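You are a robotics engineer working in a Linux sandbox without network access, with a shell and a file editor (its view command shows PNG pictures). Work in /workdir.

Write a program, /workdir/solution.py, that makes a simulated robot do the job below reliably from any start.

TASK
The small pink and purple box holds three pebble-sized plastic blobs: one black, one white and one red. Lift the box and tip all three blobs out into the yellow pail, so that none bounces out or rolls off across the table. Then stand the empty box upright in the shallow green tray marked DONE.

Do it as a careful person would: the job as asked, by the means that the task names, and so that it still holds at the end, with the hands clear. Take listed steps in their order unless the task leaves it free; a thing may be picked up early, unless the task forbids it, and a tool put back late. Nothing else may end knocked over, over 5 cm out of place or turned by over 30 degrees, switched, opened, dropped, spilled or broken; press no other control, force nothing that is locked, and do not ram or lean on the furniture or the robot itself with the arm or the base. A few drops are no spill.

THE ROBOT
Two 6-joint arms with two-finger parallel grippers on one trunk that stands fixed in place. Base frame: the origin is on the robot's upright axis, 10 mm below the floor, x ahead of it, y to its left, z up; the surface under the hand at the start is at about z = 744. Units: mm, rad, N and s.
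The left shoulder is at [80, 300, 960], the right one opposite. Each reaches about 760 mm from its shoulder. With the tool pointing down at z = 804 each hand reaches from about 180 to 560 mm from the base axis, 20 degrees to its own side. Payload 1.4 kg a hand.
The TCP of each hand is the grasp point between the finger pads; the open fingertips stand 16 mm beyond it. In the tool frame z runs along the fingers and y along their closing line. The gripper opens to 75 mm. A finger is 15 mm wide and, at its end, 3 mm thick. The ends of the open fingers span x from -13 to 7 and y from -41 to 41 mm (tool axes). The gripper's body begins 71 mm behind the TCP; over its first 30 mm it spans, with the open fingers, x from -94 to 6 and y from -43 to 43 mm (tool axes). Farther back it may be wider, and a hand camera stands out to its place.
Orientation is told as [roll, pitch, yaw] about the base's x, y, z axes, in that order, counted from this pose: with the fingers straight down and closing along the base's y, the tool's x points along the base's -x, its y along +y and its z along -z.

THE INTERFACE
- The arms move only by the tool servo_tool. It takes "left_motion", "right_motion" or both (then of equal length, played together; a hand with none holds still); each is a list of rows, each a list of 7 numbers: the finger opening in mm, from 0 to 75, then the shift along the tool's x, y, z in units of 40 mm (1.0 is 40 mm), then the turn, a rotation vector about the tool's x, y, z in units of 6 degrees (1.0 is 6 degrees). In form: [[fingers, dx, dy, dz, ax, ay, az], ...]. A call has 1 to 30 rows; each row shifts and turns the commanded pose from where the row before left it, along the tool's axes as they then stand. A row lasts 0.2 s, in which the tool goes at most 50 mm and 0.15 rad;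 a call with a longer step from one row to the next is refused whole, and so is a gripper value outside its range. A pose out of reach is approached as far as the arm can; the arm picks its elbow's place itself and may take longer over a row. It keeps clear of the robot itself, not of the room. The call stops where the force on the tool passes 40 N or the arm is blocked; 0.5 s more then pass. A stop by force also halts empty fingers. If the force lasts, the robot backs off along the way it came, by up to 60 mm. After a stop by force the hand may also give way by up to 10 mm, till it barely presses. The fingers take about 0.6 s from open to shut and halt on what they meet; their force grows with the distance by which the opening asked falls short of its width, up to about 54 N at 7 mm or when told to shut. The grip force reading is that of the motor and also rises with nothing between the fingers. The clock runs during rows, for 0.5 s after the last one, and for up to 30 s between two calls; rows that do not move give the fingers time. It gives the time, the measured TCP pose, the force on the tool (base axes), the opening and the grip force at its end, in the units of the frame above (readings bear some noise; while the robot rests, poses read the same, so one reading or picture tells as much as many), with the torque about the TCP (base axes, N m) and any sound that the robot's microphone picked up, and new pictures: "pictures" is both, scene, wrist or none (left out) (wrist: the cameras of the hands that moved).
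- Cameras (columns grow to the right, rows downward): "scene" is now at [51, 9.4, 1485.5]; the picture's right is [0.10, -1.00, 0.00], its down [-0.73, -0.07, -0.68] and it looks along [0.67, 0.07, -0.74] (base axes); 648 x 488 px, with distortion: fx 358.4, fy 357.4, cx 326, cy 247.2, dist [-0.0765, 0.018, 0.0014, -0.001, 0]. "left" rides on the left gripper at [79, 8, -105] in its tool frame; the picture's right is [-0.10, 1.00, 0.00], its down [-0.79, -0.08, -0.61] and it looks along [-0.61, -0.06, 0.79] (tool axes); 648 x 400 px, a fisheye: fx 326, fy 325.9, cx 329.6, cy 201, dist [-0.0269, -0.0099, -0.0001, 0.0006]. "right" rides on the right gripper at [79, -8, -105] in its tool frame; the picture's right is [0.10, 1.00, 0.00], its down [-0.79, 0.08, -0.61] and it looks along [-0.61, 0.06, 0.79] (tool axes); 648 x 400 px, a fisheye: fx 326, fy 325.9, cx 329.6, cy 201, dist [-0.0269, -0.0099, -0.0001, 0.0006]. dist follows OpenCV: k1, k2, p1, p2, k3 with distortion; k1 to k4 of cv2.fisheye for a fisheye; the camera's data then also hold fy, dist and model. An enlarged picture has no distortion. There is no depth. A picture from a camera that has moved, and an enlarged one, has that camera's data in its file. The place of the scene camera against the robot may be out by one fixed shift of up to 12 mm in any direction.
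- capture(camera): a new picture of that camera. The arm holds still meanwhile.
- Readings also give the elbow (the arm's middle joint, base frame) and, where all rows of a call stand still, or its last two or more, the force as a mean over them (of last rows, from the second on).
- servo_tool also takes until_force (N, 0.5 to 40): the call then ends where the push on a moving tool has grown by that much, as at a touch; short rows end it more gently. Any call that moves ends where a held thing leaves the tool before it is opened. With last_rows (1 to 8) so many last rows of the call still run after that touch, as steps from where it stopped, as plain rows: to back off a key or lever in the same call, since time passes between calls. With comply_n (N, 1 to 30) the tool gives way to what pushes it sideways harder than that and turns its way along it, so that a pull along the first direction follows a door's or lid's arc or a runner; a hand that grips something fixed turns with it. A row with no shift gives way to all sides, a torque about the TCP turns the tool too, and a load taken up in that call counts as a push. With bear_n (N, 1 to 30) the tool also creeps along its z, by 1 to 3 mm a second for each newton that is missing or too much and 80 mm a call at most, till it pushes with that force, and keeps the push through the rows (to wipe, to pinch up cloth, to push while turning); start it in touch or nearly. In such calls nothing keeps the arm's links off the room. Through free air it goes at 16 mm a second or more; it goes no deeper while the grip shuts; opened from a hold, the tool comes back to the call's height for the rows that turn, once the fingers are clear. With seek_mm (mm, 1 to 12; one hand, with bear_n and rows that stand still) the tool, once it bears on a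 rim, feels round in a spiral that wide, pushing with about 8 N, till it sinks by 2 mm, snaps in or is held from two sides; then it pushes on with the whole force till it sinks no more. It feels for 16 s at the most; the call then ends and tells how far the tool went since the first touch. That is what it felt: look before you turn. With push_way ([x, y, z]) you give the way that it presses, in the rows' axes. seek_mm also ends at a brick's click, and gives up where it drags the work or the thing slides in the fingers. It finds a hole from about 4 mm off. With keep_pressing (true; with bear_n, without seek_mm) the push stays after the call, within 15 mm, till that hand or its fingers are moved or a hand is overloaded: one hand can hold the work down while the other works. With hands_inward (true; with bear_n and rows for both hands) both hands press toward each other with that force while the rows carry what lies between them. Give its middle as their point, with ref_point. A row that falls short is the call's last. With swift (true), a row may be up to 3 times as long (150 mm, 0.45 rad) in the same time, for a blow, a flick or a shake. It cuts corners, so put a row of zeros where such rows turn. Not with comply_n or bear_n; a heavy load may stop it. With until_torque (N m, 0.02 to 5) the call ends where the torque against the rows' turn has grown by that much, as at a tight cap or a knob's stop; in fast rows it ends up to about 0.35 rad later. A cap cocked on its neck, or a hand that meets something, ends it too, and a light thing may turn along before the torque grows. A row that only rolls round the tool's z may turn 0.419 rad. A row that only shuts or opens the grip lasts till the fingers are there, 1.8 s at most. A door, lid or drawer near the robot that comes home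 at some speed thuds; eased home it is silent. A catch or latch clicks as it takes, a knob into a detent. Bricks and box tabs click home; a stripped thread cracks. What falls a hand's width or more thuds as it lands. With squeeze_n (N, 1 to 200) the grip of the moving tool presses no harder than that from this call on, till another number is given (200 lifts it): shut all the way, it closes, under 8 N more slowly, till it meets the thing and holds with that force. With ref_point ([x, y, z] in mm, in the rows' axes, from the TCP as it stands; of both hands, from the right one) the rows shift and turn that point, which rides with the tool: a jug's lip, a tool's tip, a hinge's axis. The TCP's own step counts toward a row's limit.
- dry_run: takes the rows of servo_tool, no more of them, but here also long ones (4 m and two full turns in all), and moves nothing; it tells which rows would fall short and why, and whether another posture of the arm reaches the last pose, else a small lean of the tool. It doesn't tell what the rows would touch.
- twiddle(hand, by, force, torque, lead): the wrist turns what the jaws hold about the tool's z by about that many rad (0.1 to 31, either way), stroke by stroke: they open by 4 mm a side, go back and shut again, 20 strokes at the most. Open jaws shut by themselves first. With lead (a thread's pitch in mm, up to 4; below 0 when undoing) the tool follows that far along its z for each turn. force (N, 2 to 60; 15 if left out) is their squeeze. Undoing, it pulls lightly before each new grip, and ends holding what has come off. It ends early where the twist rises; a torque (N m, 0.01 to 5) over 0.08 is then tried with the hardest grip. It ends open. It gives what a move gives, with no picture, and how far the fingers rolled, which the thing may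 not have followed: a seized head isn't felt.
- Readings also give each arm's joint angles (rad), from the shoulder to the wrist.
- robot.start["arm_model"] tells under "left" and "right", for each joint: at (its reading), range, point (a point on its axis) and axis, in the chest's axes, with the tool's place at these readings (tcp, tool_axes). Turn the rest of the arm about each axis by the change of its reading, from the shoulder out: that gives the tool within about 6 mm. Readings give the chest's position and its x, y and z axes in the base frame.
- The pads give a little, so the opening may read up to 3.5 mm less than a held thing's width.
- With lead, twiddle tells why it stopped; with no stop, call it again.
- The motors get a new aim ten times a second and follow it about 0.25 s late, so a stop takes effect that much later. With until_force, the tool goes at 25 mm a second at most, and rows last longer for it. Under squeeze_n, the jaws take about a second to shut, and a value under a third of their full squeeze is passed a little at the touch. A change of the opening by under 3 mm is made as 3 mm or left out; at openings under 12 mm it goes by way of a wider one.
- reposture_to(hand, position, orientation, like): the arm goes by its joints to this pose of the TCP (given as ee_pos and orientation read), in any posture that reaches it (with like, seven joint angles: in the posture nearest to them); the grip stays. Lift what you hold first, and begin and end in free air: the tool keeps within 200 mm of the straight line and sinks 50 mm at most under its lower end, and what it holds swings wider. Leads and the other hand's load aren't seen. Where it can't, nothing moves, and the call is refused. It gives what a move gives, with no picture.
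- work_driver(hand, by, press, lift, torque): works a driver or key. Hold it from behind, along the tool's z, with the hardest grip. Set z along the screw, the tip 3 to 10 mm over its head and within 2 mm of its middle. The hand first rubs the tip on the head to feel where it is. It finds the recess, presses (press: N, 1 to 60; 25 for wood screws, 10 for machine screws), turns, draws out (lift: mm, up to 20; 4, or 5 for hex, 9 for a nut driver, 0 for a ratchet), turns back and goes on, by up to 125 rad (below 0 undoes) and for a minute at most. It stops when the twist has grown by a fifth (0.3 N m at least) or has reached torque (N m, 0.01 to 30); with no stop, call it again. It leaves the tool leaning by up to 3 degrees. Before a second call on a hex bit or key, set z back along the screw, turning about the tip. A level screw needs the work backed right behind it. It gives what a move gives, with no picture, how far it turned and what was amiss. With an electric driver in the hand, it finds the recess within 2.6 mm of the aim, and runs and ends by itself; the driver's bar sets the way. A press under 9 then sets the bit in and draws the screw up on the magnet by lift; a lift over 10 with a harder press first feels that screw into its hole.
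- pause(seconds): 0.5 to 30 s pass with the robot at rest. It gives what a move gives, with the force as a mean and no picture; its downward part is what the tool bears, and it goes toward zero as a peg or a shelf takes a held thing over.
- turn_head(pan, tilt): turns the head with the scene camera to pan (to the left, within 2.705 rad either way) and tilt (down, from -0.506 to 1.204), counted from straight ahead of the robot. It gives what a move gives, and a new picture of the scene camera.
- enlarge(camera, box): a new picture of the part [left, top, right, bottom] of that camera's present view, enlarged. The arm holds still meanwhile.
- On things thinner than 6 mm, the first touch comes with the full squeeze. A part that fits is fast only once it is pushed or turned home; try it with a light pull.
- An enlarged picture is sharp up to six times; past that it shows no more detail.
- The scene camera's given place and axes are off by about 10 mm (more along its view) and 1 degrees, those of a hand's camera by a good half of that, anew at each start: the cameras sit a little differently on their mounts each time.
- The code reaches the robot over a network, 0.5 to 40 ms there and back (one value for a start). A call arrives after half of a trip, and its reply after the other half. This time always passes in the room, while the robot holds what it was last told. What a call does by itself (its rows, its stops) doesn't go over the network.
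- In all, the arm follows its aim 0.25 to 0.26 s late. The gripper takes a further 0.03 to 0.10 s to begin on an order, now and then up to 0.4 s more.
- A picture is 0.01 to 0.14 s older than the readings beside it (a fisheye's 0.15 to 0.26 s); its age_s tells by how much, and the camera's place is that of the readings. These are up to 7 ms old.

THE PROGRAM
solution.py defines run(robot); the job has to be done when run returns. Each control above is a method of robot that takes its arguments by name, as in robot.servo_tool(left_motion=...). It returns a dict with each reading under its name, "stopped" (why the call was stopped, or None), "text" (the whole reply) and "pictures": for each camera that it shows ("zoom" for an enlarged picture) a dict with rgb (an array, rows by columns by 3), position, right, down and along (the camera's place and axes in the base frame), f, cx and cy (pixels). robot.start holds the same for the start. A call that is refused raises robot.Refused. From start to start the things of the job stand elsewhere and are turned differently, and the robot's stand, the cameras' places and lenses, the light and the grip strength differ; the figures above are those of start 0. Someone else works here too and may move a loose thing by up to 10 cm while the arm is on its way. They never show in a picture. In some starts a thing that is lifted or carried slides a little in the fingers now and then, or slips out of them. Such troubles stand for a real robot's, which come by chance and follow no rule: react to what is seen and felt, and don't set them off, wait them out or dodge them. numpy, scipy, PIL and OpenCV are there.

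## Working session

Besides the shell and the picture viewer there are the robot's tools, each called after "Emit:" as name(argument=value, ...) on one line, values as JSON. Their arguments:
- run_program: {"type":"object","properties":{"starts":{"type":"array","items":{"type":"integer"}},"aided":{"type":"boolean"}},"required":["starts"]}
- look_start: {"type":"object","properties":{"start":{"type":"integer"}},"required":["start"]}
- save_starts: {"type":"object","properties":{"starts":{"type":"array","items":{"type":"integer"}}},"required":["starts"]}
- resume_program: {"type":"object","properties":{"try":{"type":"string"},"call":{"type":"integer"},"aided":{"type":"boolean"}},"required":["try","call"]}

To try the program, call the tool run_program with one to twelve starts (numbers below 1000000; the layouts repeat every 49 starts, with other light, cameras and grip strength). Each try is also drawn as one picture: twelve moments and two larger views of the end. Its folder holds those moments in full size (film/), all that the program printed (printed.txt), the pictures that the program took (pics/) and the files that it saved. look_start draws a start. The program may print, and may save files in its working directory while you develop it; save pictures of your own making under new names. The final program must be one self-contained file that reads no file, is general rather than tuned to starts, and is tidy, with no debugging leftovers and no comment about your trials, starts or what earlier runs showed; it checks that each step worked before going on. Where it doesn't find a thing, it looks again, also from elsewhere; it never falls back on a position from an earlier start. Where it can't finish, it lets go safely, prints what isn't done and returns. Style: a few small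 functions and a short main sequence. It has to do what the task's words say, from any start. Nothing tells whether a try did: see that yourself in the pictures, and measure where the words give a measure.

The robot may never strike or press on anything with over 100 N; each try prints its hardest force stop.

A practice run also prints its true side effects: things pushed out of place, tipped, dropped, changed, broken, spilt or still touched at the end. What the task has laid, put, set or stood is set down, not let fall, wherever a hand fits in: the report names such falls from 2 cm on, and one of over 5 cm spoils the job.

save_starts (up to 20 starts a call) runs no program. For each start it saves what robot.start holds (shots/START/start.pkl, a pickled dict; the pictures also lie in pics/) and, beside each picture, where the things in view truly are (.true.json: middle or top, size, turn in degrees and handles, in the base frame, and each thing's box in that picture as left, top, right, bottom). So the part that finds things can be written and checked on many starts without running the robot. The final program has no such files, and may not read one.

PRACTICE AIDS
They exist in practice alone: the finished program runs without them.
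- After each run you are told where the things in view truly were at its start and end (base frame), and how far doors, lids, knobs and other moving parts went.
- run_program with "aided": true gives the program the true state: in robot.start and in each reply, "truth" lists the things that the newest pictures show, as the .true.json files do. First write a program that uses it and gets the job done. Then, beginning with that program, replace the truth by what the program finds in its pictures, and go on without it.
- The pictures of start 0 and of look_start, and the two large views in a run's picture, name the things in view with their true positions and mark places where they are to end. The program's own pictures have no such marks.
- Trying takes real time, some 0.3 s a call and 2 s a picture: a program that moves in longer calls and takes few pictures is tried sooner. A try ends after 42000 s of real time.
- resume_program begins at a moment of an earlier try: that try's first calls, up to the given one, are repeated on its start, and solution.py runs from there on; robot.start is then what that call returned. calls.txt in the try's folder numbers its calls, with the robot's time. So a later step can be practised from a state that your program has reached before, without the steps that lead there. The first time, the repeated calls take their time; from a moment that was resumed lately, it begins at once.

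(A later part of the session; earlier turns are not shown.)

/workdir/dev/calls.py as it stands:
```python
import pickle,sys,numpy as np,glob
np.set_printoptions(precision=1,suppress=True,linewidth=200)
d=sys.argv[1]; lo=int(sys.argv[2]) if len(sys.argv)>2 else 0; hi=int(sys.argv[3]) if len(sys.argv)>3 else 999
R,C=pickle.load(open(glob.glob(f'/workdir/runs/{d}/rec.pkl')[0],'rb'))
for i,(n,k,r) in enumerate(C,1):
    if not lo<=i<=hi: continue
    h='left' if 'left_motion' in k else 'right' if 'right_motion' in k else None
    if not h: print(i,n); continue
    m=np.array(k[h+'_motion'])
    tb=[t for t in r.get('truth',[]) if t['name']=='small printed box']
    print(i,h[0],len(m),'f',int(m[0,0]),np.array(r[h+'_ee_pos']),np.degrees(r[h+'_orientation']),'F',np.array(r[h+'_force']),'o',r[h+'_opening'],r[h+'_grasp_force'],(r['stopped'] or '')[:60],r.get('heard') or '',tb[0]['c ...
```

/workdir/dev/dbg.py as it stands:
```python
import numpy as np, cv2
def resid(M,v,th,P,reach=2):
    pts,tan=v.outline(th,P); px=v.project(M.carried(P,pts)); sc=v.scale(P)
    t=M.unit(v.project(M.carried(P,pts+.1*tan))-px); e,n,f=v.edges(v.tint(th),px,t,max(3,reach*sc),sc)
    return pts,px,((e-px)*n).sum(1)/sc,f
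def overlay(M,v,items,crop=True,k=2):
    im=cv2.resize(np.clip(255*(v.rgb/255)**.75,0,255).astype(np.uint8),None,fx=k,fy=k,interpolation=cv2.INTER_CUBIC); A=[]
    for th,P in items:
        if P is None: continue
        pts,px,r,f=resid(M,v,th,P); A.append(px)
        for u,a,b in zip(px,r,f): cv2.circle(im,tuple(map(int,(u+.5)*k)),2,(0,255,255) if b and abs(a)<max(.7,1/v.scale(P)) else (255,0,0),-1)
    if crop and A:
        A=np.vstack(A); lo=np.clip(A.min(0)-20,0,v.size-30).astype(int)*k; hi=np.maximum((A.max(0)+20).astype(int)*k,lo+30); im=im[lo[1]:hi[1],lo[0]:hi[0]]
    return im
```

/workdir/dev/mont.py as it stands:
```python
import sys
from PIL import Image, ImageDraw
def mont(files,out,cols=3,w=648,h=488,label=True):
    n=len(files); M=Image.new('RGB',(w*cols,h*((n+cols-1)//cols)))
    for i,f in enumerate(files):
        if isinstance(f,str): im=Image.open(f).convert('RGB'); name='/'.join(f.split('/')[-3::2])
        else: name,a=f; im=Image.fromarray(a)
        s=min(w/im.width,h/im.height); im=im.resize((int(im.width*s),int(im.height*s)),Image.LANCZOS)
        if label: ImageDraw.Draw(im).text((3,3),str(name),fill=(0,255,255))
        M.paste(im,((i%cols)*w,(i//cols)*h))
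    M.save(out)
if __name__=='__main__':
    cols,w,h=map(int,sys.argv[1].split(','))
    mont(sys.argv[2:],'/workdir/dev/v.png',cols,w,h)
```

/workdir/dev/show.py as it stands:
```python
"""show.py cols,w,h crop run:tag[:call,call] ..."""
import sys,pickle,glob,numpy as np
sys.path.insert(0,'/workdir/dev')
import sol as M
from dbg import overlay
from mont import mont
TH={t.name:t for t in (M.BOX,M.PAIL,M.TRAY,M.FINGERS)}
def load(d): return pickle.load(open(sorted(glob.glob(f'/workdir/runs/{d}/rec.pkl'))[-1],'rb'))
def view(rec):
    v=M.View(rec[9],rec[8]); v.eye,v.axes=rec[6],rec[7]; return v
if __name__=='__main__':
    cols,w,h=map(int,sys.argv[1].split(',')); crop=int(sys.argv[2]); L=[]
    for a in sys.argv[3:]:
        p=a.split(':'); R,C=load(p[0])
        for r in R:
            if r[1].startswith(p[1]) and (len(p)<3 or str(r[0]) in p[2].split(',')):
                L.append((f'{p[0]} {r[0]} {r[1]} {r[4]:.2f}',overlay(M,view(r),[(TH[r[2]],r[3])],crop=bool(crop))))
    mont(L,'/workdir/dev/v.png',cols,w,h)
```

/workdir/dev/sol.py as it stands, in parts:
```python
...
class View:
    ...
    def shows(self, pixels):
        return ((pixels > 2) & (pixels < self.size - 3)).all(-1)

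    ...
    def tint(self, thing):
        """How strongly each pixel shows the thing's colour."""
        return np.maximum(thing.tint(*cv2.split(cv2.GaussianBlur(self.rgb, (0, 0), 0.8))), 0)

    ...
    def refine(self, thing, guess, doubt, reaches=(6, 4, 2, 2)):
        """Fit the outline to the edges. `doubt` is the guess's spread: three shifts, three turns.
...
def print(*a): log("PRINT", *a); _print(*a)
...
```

View /workdir/dev/v.png

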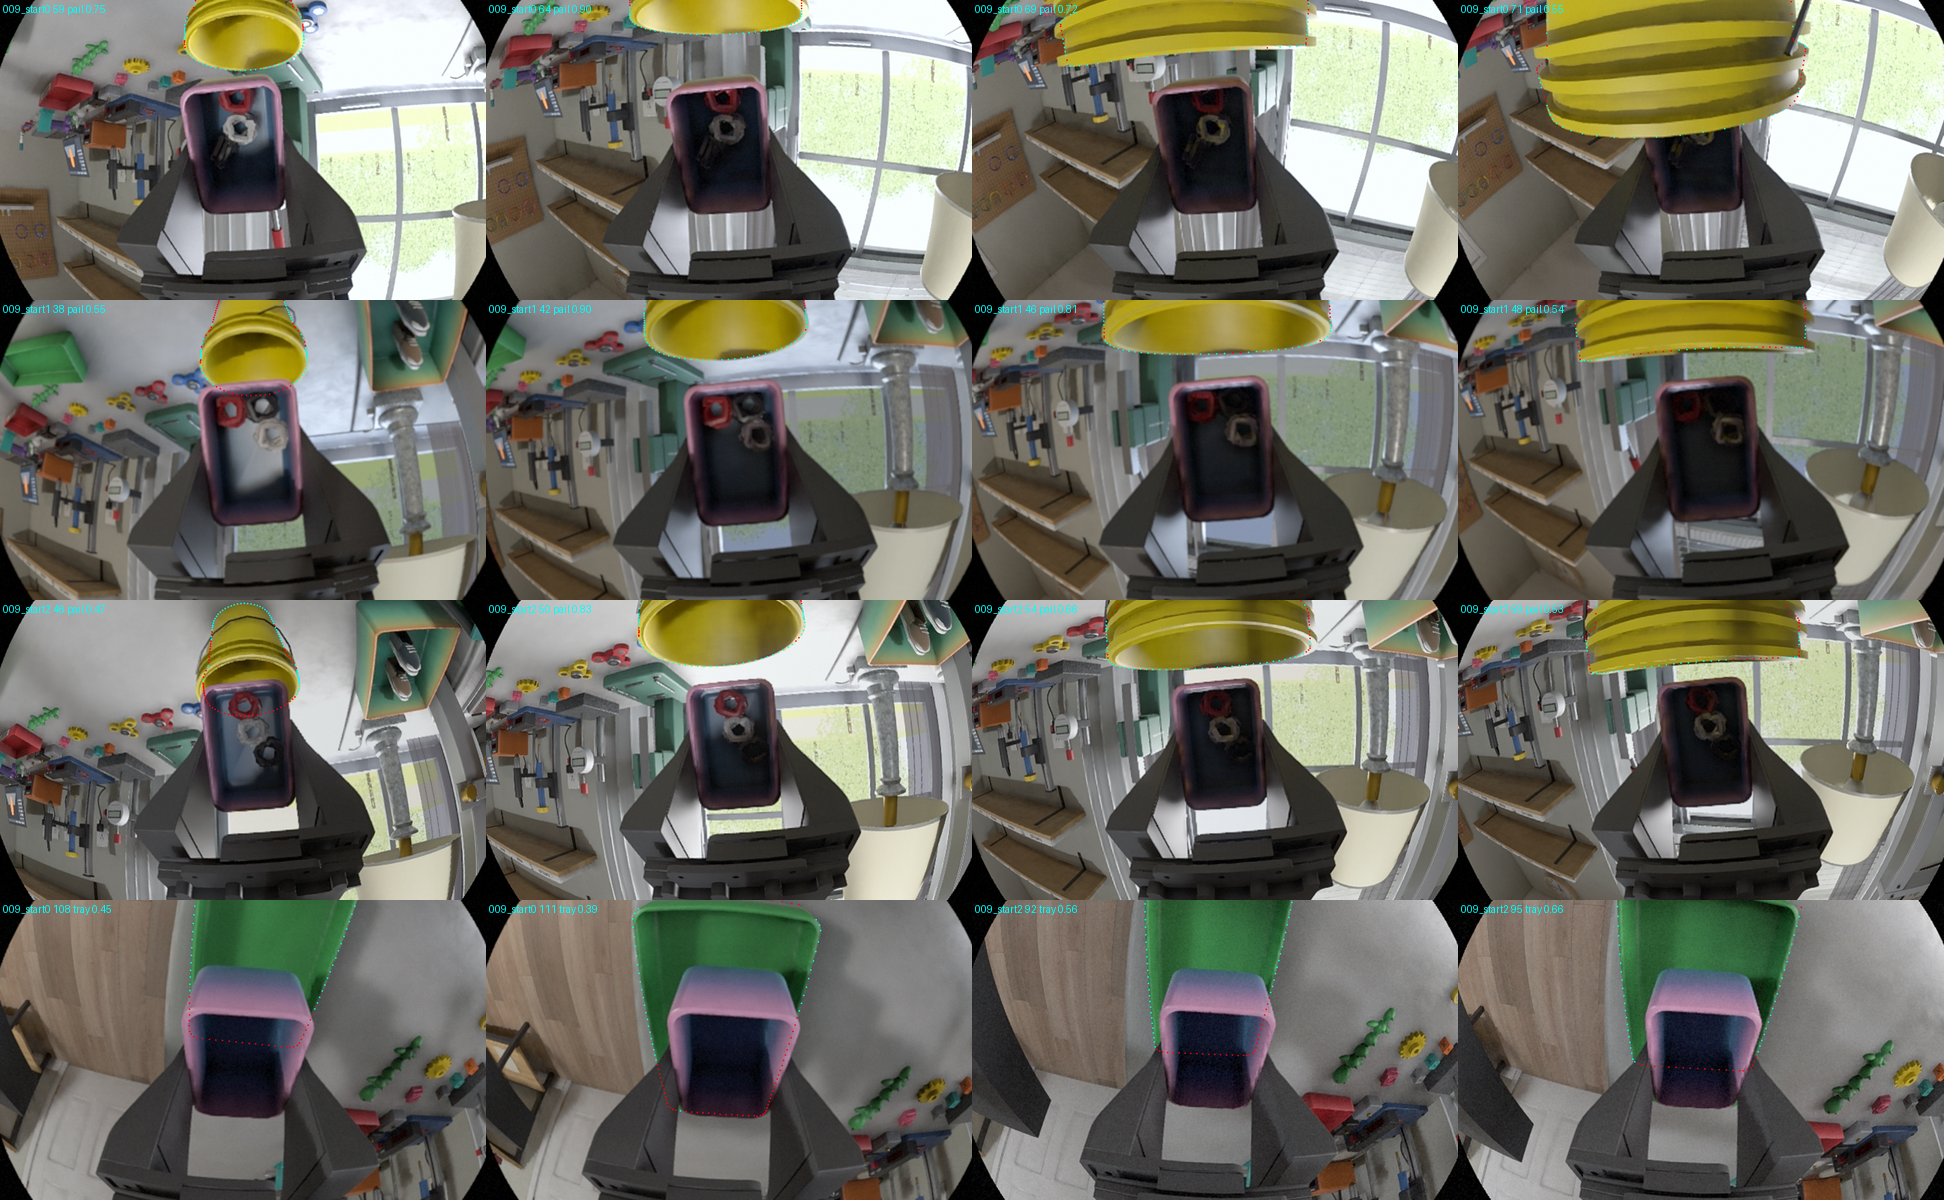

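```bash
cd /workdir && sed -i "s/(r\['stopped'\] or '')\[:60\]/(r['stopped'] or '')[11:17]/" dev/calls.py && python3 dev/calls.py 009_start2 13 28; python3 dev/calls.py 009_start2 43 76;  python3 dev/calls.py 009_start0 109 118; grep -v "mount\|route\|touch\|ways" runs/009_start1/log.txt | cut -c1-170 | head -20
```

```text
13 l 7 f 75 [509.3 272.1 787.3] [  0.1 -26.4  -7.6] F [-0.4 -0.3  2. ] o 74.9 0.1   [498.0, 275.0, 762.0]
14 l 4 f 75 [505.5 273.2 778.6] [  0.4 -25.9  -7.6] F [0.7 0.1 1.9] o 74.9 0.0   [498.0, 275.0, 762.0]
15 l 3 f 75 [502.4 274.4 774.5] [  0.2 -24.9  -7.5] F [-3.5 -0.1  1.7] o 74.9 0.0   [498.0, 275.0, 762.0]
16 l 5 f 0 [502.8 274.8 773.7] [  0.2 -24.9  -7.4] F [ 0.3 -0.1  0.7] o 49.4 25.8   [499.0, 275.0, 763.0]
17 l 5 f 0 [496.7 276.  785.6] [  0.1 -23.2  -7.3] F [ 4.2 -0.2 -4.8] o 49.4 25.5   [493.0, 276.0, 773.0]
18 l 4 f 0 [500.4 275.3 794.5] [  0.1 -23.9  -7.3] F [ 0.1  0.2 -2.8] o 49.4 25.4   [496.0, 276.0, 782.0]
19 l 1 f 0 [500.4 275.3 794.4] [  0.1 -23.9  -7.3] F [ 0.5 -0.7 -2.2] o 49.4 25.6   [496.0, 276.0, 782.0]
20 capture
21 l 20 f 0 [453.7 152.4 808.7] [  1.3 -20.1 -89.8] F [-7.7  0.5 -0.2] o 48.9 25.5   [451.0, 162.0, 774.0]
22 l 1 f 0 [454.  152.2 809.2] [  1.4 -20.1 -89.9] F [-4.8  1.3  0.7] o 48.9 25.6   [451.0, 162.0, 774.0]
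23 l 15 f 0 [454.  152.5 798.9] [  1.2 -19.9 -90.1] F [-6.   1.7 -0.5] o 48.9 25.4 row 7   [451.0, 163.0, 764.0]
24 l 14 f 0 [453.1 152.4 798.9] [  0.8 -19.8 -90.2] F [-3.1  0.4 -1.2] o 48.9 26.0 row 2   [450.0, 163.0, 764.0]
25 l 14 f 0 [453.2 152.4 798.9] [  0.7 -19.8 -90.1] F [-2.1  0.6  0.8] o 48.9 25.7 row 6   [450.0, 163.0, 764.0]
26 l 5 f 64 [452.9 152.1 799.8] [  0.4 -20.  -90.2] F [-4.4  1.1  0.2] o 64.0 0.1   [450.0, 163.0, 762.0]
27 l 8 f 64 [452.1 153.1 860.7] [ -0.9 -19.6 -89.8] F [ 0.8  0.7 -2.5] o 64.0 0.1   [450.0, 163.0, 762.0]
28 l 5 f 75 [452.3 152.9 862.9] [ -0.9 -19.8 -90. ] F [-0.6 -0.2 -2.3] o 74.9 0.0   [450.0, 163.0, 762.0]
43 l 30 f 0 [523.1 153.1 919.2] [ -0.2 -20.4  -1.6] F [ 9.  -2.5  0.7] o 49.4 24.8   [533.0, 160.0, 901.0]
44 l 6 f 0 [551.  151.2 935.2] [  0.8 -33.5 -15.7] F [10.  -3.6  1.5] o 49.4 24.6   [563.0, 153.0, 915.0]
45 l 3 f 0 [551.8 150.8 934.9] [  0.3 -33.6 -15.7] F [ 4.2 -1.7  0.2] o 49.4 24.1   [563.0, 152.0, 915.0]
46 l 1 f 0 [551.8 150.9 934.9] [  0.3 -33.6 -15.7] F [ 5.6 -2.4  0. ] o 49.4 24.7   [563.0, 152.0, 915.0]
47 l 14 f 0 [615.3 135.8 942.4] [ -0.6 -56.3 -13.9] F [ 3.7 -1.3  1.9] o 49.4 26.1   [632.0, 135.0, 921.0]
48 l 4 f 0 [615.4 136.2 931.9] [ -0.8 -55.6 -13.7] F [-2.   0.6  1.4] o 49.4 24.8   [632.0, 135.0, 911.0]
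49 l 3 f 0 [615.  138.1 924.6] [ -0.1 -54.7 -13.7] F [-3.7  1.4 -0.4] o 49.4 24.4   [632.0, 138.0, 903.0]
50 l 1 f 0 [615.  138.1 924.6] [ -0.1 -54.7 -13.7] F [-4.4  0.6  0. ] o 49.4 24.7   [632.0, 138.0, 903.0]
51 l 10 f 0 [620.1 135.9 906.3] [ -2.7 -68.1 -11.8] F [ 3.2 -1.7 -1.5] o 49.4 24.1   [640.0, 135.0, 885.0]
52 l 3 f 0 [620.5 135.  910.4] [ -3.1 -68.9 -11.8] F [ 5.5 -1.5 -2. ] o 49.4 24.9   [641.0, 134.0, 888.0]
53 l 3 f 0 [619.7 135.2 915. ] [ -3.2 -69.3 -11.7] F [ 3.  -0.8 -1.3] o 49.4 24.9   [640.0, 134.0, 893.0]
54 l 1 f 0 [619.7 135.2 915. ] [ -3.2 -69.3 -11.7] F [ 3.3 -0.9 -1.5] o 49.4 25.0   [640.0, 134.0, 893.0]
55 l 7 f 0 [616.  135.1 920.9] [ -7.  -78.3  -9.1] F [ 3.8 -0.6  1.1] o 49.4 25.2   [639.0, 133.0, 899.0]
56 l 3 f 0 [614.6 136.2 918.5] [ -6.9 -78.2  -9.1] F [ 1.9 -0.9  0.5] o 49.4 25.2   [638.0, 134.0, 896.0]
57 l 3 f 0 [614.  135.6 917.3] [ -6.8 -78.   -9.2] F [-1.6  0.7  1.1] o 49.4 25.0   [637.0, 134.0, 896.0]
58 l 3 f 0 [613.7 136.  915.3] [ -5.9 -77.6 -10.2] F [-2.6 -0.7 -1.6] o 49.4 25.2   [637.0, 134.0, 893.0]
59 l 1 f 0 [613.4 135.9 914.6] [ -5.7 -77.6 -10.4] F [-2.1  1.4  1.2] o 49.4 24.5   [637.0, 134.0, 893.0]
60 l 7 f 0 [607.8 136.7 905.3] [  8.2 -75.9 -25.3] F [0.5 0.8 1.1] o 49.4 24.5   [631.0, 137.0, 883.0]
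61 l 3 f 0 [607.8 137.5 905.7] [  8.4 -75.9 -25.7] F [ 2.9 -0.7 -0.7] o 49.4 24.9   [630.0, 136.0, 883.0]
62 l 3 f 0 [607.8 138.1 906.1] [  9.4 -75.8 -26.7] F [ 4.4 -1.3 -1.7] o 49.4 24.6   [630.0, 136.0, 883.0]
63 l 3 f 0 [607.3 137.7 908.7] [  9.3 -76.  -26.8] F [ 3.8 -1.9 -3.3] o 49.4 24.6   [630.0, 136.0, 886.0]
64 l 26 f 0 [597.7 140.  917.2] [163.2 -80.6 179.6] F [-0.8 -0.4  1.9] o 49.4 24.4  thud, thud [627.0, 136.0, 900.0]
65 l 1 f 0 [597.7 140.  917.2] [163.2 -80.6 179.6] F [0.1 0.4 2.1] o 49.4 24.5   [627.0, 136.0, 900.0]
66 l 30 f 0 [540.4 157.6 959.2] [  1.2 -38.  -19.8] F [-5.8  1.  -2.9] o 49.4 25.4   [552.0, 160.0, 937.0]
67 l 1 f 0 [540.4 157.7 959.2] [  1.2 -38.  -19.8] F [-5.8  0.7 -2.4] o 49.4 24.7   [552.0, 160.0, 937.0]
68 capture
69 l 24 f 0 [433.5 -45.7 811.8] [-0.9 19.6 58.6] F [-2.7  0.8  1.2] o 49.4 24.9   [433.0, -34.0, 789.0]
70 l 1 f 0 [433.5 -45.7 811.8] [-0.9 19.6 58.6] F [-2.   1.   0.6] o 49.4 25.4   [433.0, -34.0, 789.0]
71 l 14 f 0 [432.2 -44.9 796.5] [-0.2 19.5 59.1] F [ 7.1 -3.9 -1.6] o 49.4 25.1 row 7   [433.0, -33.0, 771.0]
72 l 11 f 0 [432.6 -44.9 797.4] [ 0.  19.6 59.4] F [ 7.1 -3.5  0.2] o 49.4 24.8 row 2   [433.0, -33.0, 772.0]
73 l 11 f 0 [431.3 -44.3 793.9] [ 0.6 19.5 59.7] F [-4.9  2.9  0.2] o 49.4 24.5 row 4   [432.0, -32.0, 769.0]
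74 l 5 f 64 [432.  -45.7 794. ] [ 0.4 19.5 59.9] F [ 2.5 -1.9 -0.2] o 64.5 0.1   [431.0, -31.0, 762.0]
75 l 8 f 64 [430.8 -43.8 855.6] [ 1.3 19.4 60.3] F [ 0.4 -0.3 -2.2] o 64.5 0.1   [431.0, -31.0, 762.0]
76 l 5 f 75 [431.1 -44.4 856.4] [ 1.4 19.4 60.6] F [-0.1  0.4 -1.2] o 74.9 0.1   [431.0, -31.0, 762.0]
109 r 7 f 0 [ 436.9 -183.9  817.7] [ -0.4  -7.  -88.2] F [-4.2 -1.7  0.2] o 49.3 26.7   [433.0, -182.0, 811.0]
110 r 3 f 0 [ 440.3 -182.1  817.5] [ -0.2  -6.9 -88.2] F [-4.8 -1.3  0.3] o 49.3 26.4   [437.0, -180.0, 811.0]
111 r 1 f 0 [ 440.4 -182.1  817.5] [ -0.1  -6.9 -88.2] F [-3.7 -1.3  0.5] o 49.3 26.0   [437.0, -180.0, 811.0]
112 r 6 f 0 [ 435.6 -214.6  804.9] [ -0.4  -5.8 -88.4] F [ 8.1  2.5 -1.8] o 49.3 26.2   [430.0, -210.0, 795.0]
113 r 3 f 0 [ 434.3 -216.7  807.8] [  0.5  -5.9 -88.6] F [ 4.7  1.4 -2.7] o 49.3 25.8   [429.0, -212.0, 798.0]
114 r 3 f 0 [ 434.4 -218.5  809.8] [  0.7  -5.8 -88.2] F [ 5.   1.6 -2.4] o 49.3 26.2   [429.0, -213.0, 800.0]
115 r 17 f 0 [ 437.4 -218.   779.2] [  1.6  -5.7 -88.2] F [ 3.7  1.6 -0.6] o 49.3 26.7 row 15  [432.0, -213.0, 770.0]
116 r 5 f 64 [ 436.3 -218.4  778.6] [  1.4  -5.9 -88.2] F [-1.4  0.7  0.7] o 64.4 0.0   [434.0, -213.0, 767.0]
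117 r 8 f 64 [ 432.1 -218.7  839.7] [  0.4  -6.  -88. ] F [-0.2  0.4 -2.8] o 64.4 0.1   [433.0, -213.0, 767.0]
118 r 5 f 75 [ 432.3 -218.5  840.2] [  0.5  -6.  -88. ] F [ 0.5  0.2 -2. ] o 74.9 0.0   [433.0, -213.0, 767.0]
[3] scene box [485.5 204.8 764.2] fit=0.88 
[3] scene pail [616.6  93.9 836.2] fit=0.97 
[3] scene tray [ 501.9 -250.4  752.8] fit=1.00 
[4] take left 20 0.2 direct 278.9 relay 1.4
[6] box box [478.4 210.  770. ] fit=1.00 d=[-1.4  8.4 -3. ] r=[2.7 0.5 0.8]
[9] box box [477.6 208.1 769.8] fit=1.00 d=[-0.9 -1.8 -0.2] r=[ 0.3 -0.1 -0.1]
[14] load box [474.4 209.4 791. ] fit=0.87 d=[-0.1  0.5  0.9] r=[-0.3  0.4  0.1]
[17] load box [472.4  78.8 803.8] fit=0.86 d=[-1.4 -1.3 -0.1] r=[-1.1  0.5 -0.4]
[22] scene box [ 614.5 -416.9  772.8] fit=0.26 d=[ 144.5 -491.9   -0.2] r=[  0.    0.  173.7]
[22] scene pail [619.   94.3 835.2] fit=0.24 d=[1.3 0.1 0.2] r=[ 0.   0.  -8.4]
[22] take left -30 0.8 direct 0.8 relay 1.0
[24] box box [473.4  82.9 778.3] fit=1.00 d=[4.9 3.3 8.5] r=[ 1.5  0.2 -0. ]
[27] box box [474.6  82.6 777.9] fit=1.00 d=[ 1.2 -0.2 -0.4] r=[0.8 0.1 0.1]
[32] load box [473.5  82.3 796.5] fit=0.96 d=[-0.7 -1.3  0.9] r=[ 0.7 -1.6 -0.4]
[33] scene pail [615.5  94.2 836.3] fit=0.58 d=[-2.2  0.1  1.3] r=[ 0.   0.  -8.4]
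[38] load box [574.3 117.6 934.3] fit=0.76 d=[ 1.9 -0.1 -0.1] r=[-1.   3.7 -0.7]
[38] pail pail [614.1 106.  840. ] fit=0.55 d=[-6.3  5.1  0.1] r=[ 1. -1.  0.]
[42] load box [614.  105.3 904.4] fit=0.71 d=[-1.2 -0.2 -1.3] r=[ 1.5 -1.5 -0.9]
[42] pail pail [617.9 105.  837.4] fit=0.90 d=[ 3.8 -1.  -2.7] r=[1.1 1.5 0. ]
[46] load box [639.   96.3 889.3] fit=0.59 d=[ 1.6 -1.4 -0.5] r=[0.5 1.1 1.5]
```

```bash
cd /workdir && python3 dev/show.py 2,800,400 1 009_start0:pail:69,71 009_start2:pail:46,54,59 009_start1:pail:38
```

```text
(no output)
```

View /workdir/dev/v.png

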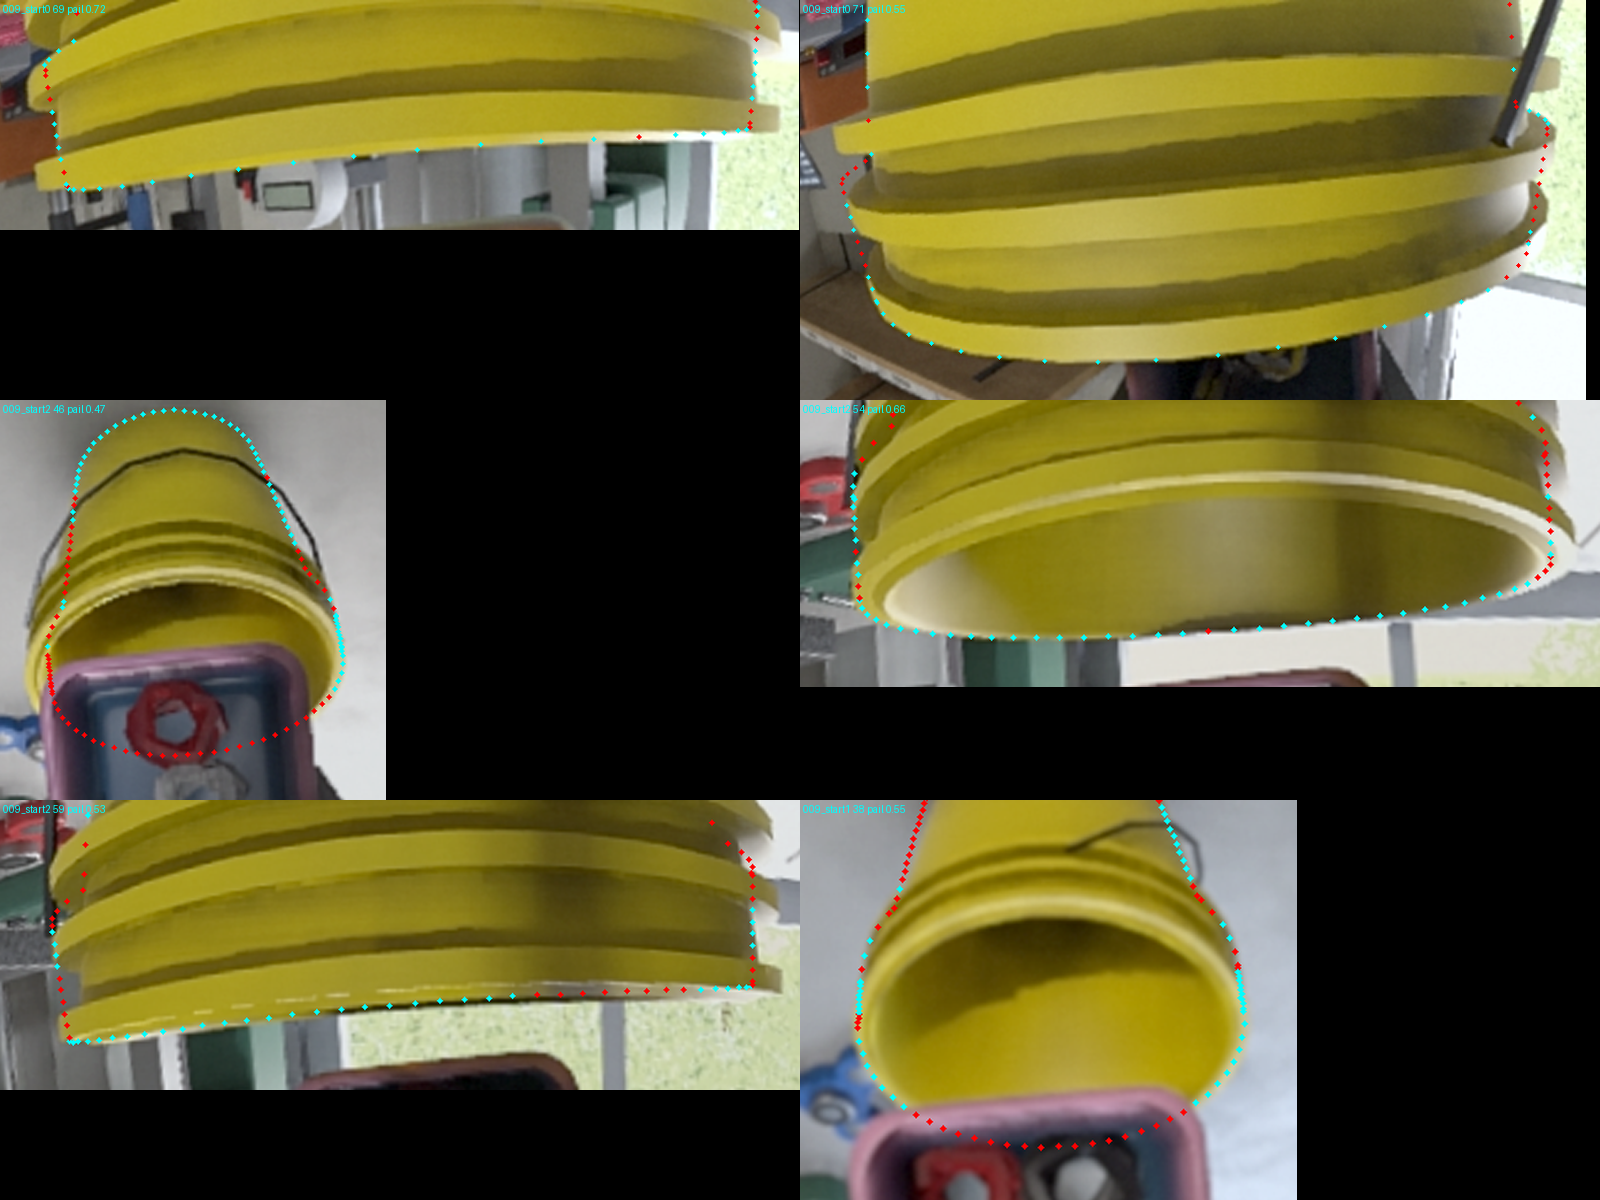

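```bash
cd /workdir && cat > dev/fitpail.py <<'E'
import sys; sys.path.insert(0,'/workdir/dev')
import numpy as np, sol as M
from show import load, view
from dbg import resid, overlay
from mont import mont
def rings(p):
    R,t,w0,w1,z1,z2,r1,r2=p; w=lambda z:w0+(w1-w0)*(-z/100); L=[(R,-.2),(R,-t),(w(-t),-t-.1)]
    for z,r in((z1,r1),(z2,r2)): L+=[(w(z),z+.1),(r,z),(r,z-t),(w(z-t),z-t-.1)]
    return np.array(L+[(w1,-99.5)])
V=[]
for d in ('009_start0','009_start1','009_start2'):
    for r in load(d)[0]:
        if r[1]=='pail':
            v=view(r); t=v.tint(M.PAIL); v.tint=lambda th,t=t:t; V.append([v,r[3]])
def score(p,upd=False):
    M.PAIL_RINGS=rings(p); S=[]
    for e in V:
        v,P=e
        Q,f=v.refine(M.PAIL,P,(10,10,10,.05,.05,.001),(10,6,4,2,2) if upd else (3,2))
        if upd: e[1]=Q
        pts,px,r,ok=resid(M,v,M.PAIL,Q); sh=v.shows(px)
        S.append((ok*np.exp(-(r/.7)**2))[sh].mean())
    return np.mean(S)
p=np.array([44,3,41.4,35,-9.5,-18.5,43.4,42.8]); score(p,1); best=score(p,1); print(best)
for st in (1,.5,.25):
    for i in range(8):
        for sg in (1,-1):
            while True:
                q=p.copy(); q[i]+=sg*st; s=score(q)
                if s>best+1e-3: best,p=s,q
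                else: break
    score(p,1); best=score(p); print(st,list(p.round(2)),best)
mont([(i,overlay(M,v,[(M.PAIL,P)])) for i,(v,P) in enumerate(V)],'/workdir/dev/v.png',3,600,300)
E
time python3 dev/fitpail.py
```

```text
0.6885396530895574
1 [np.float64(43.0), np.float64(2.0), np.float64(40.4), np.float64(34.0), np.float64(-9.5), np.float64(-17.5), np.float64(42.4), np.float64(42.8)] 0.7571004559169262
0.5 [np.float64(42.5), np.float64(2.0), np.float64(40.4), np.float64(34.0), np.float64(-9.5), np.float64(-17.0), np.float64(42.4), np.float64(42.3)] 0.7790557339294398
0.25 [np.float64(42.5), np.float64(1.75), np.float64(40.15), np.float64(34.0), np.float64(-9.5), np.float64(-17.0), np.float64(42.4), np.float64(42.3)] 0.7837577729445676
real	0m16.672s
user	0m16.320s
sys	0m0.163s
```

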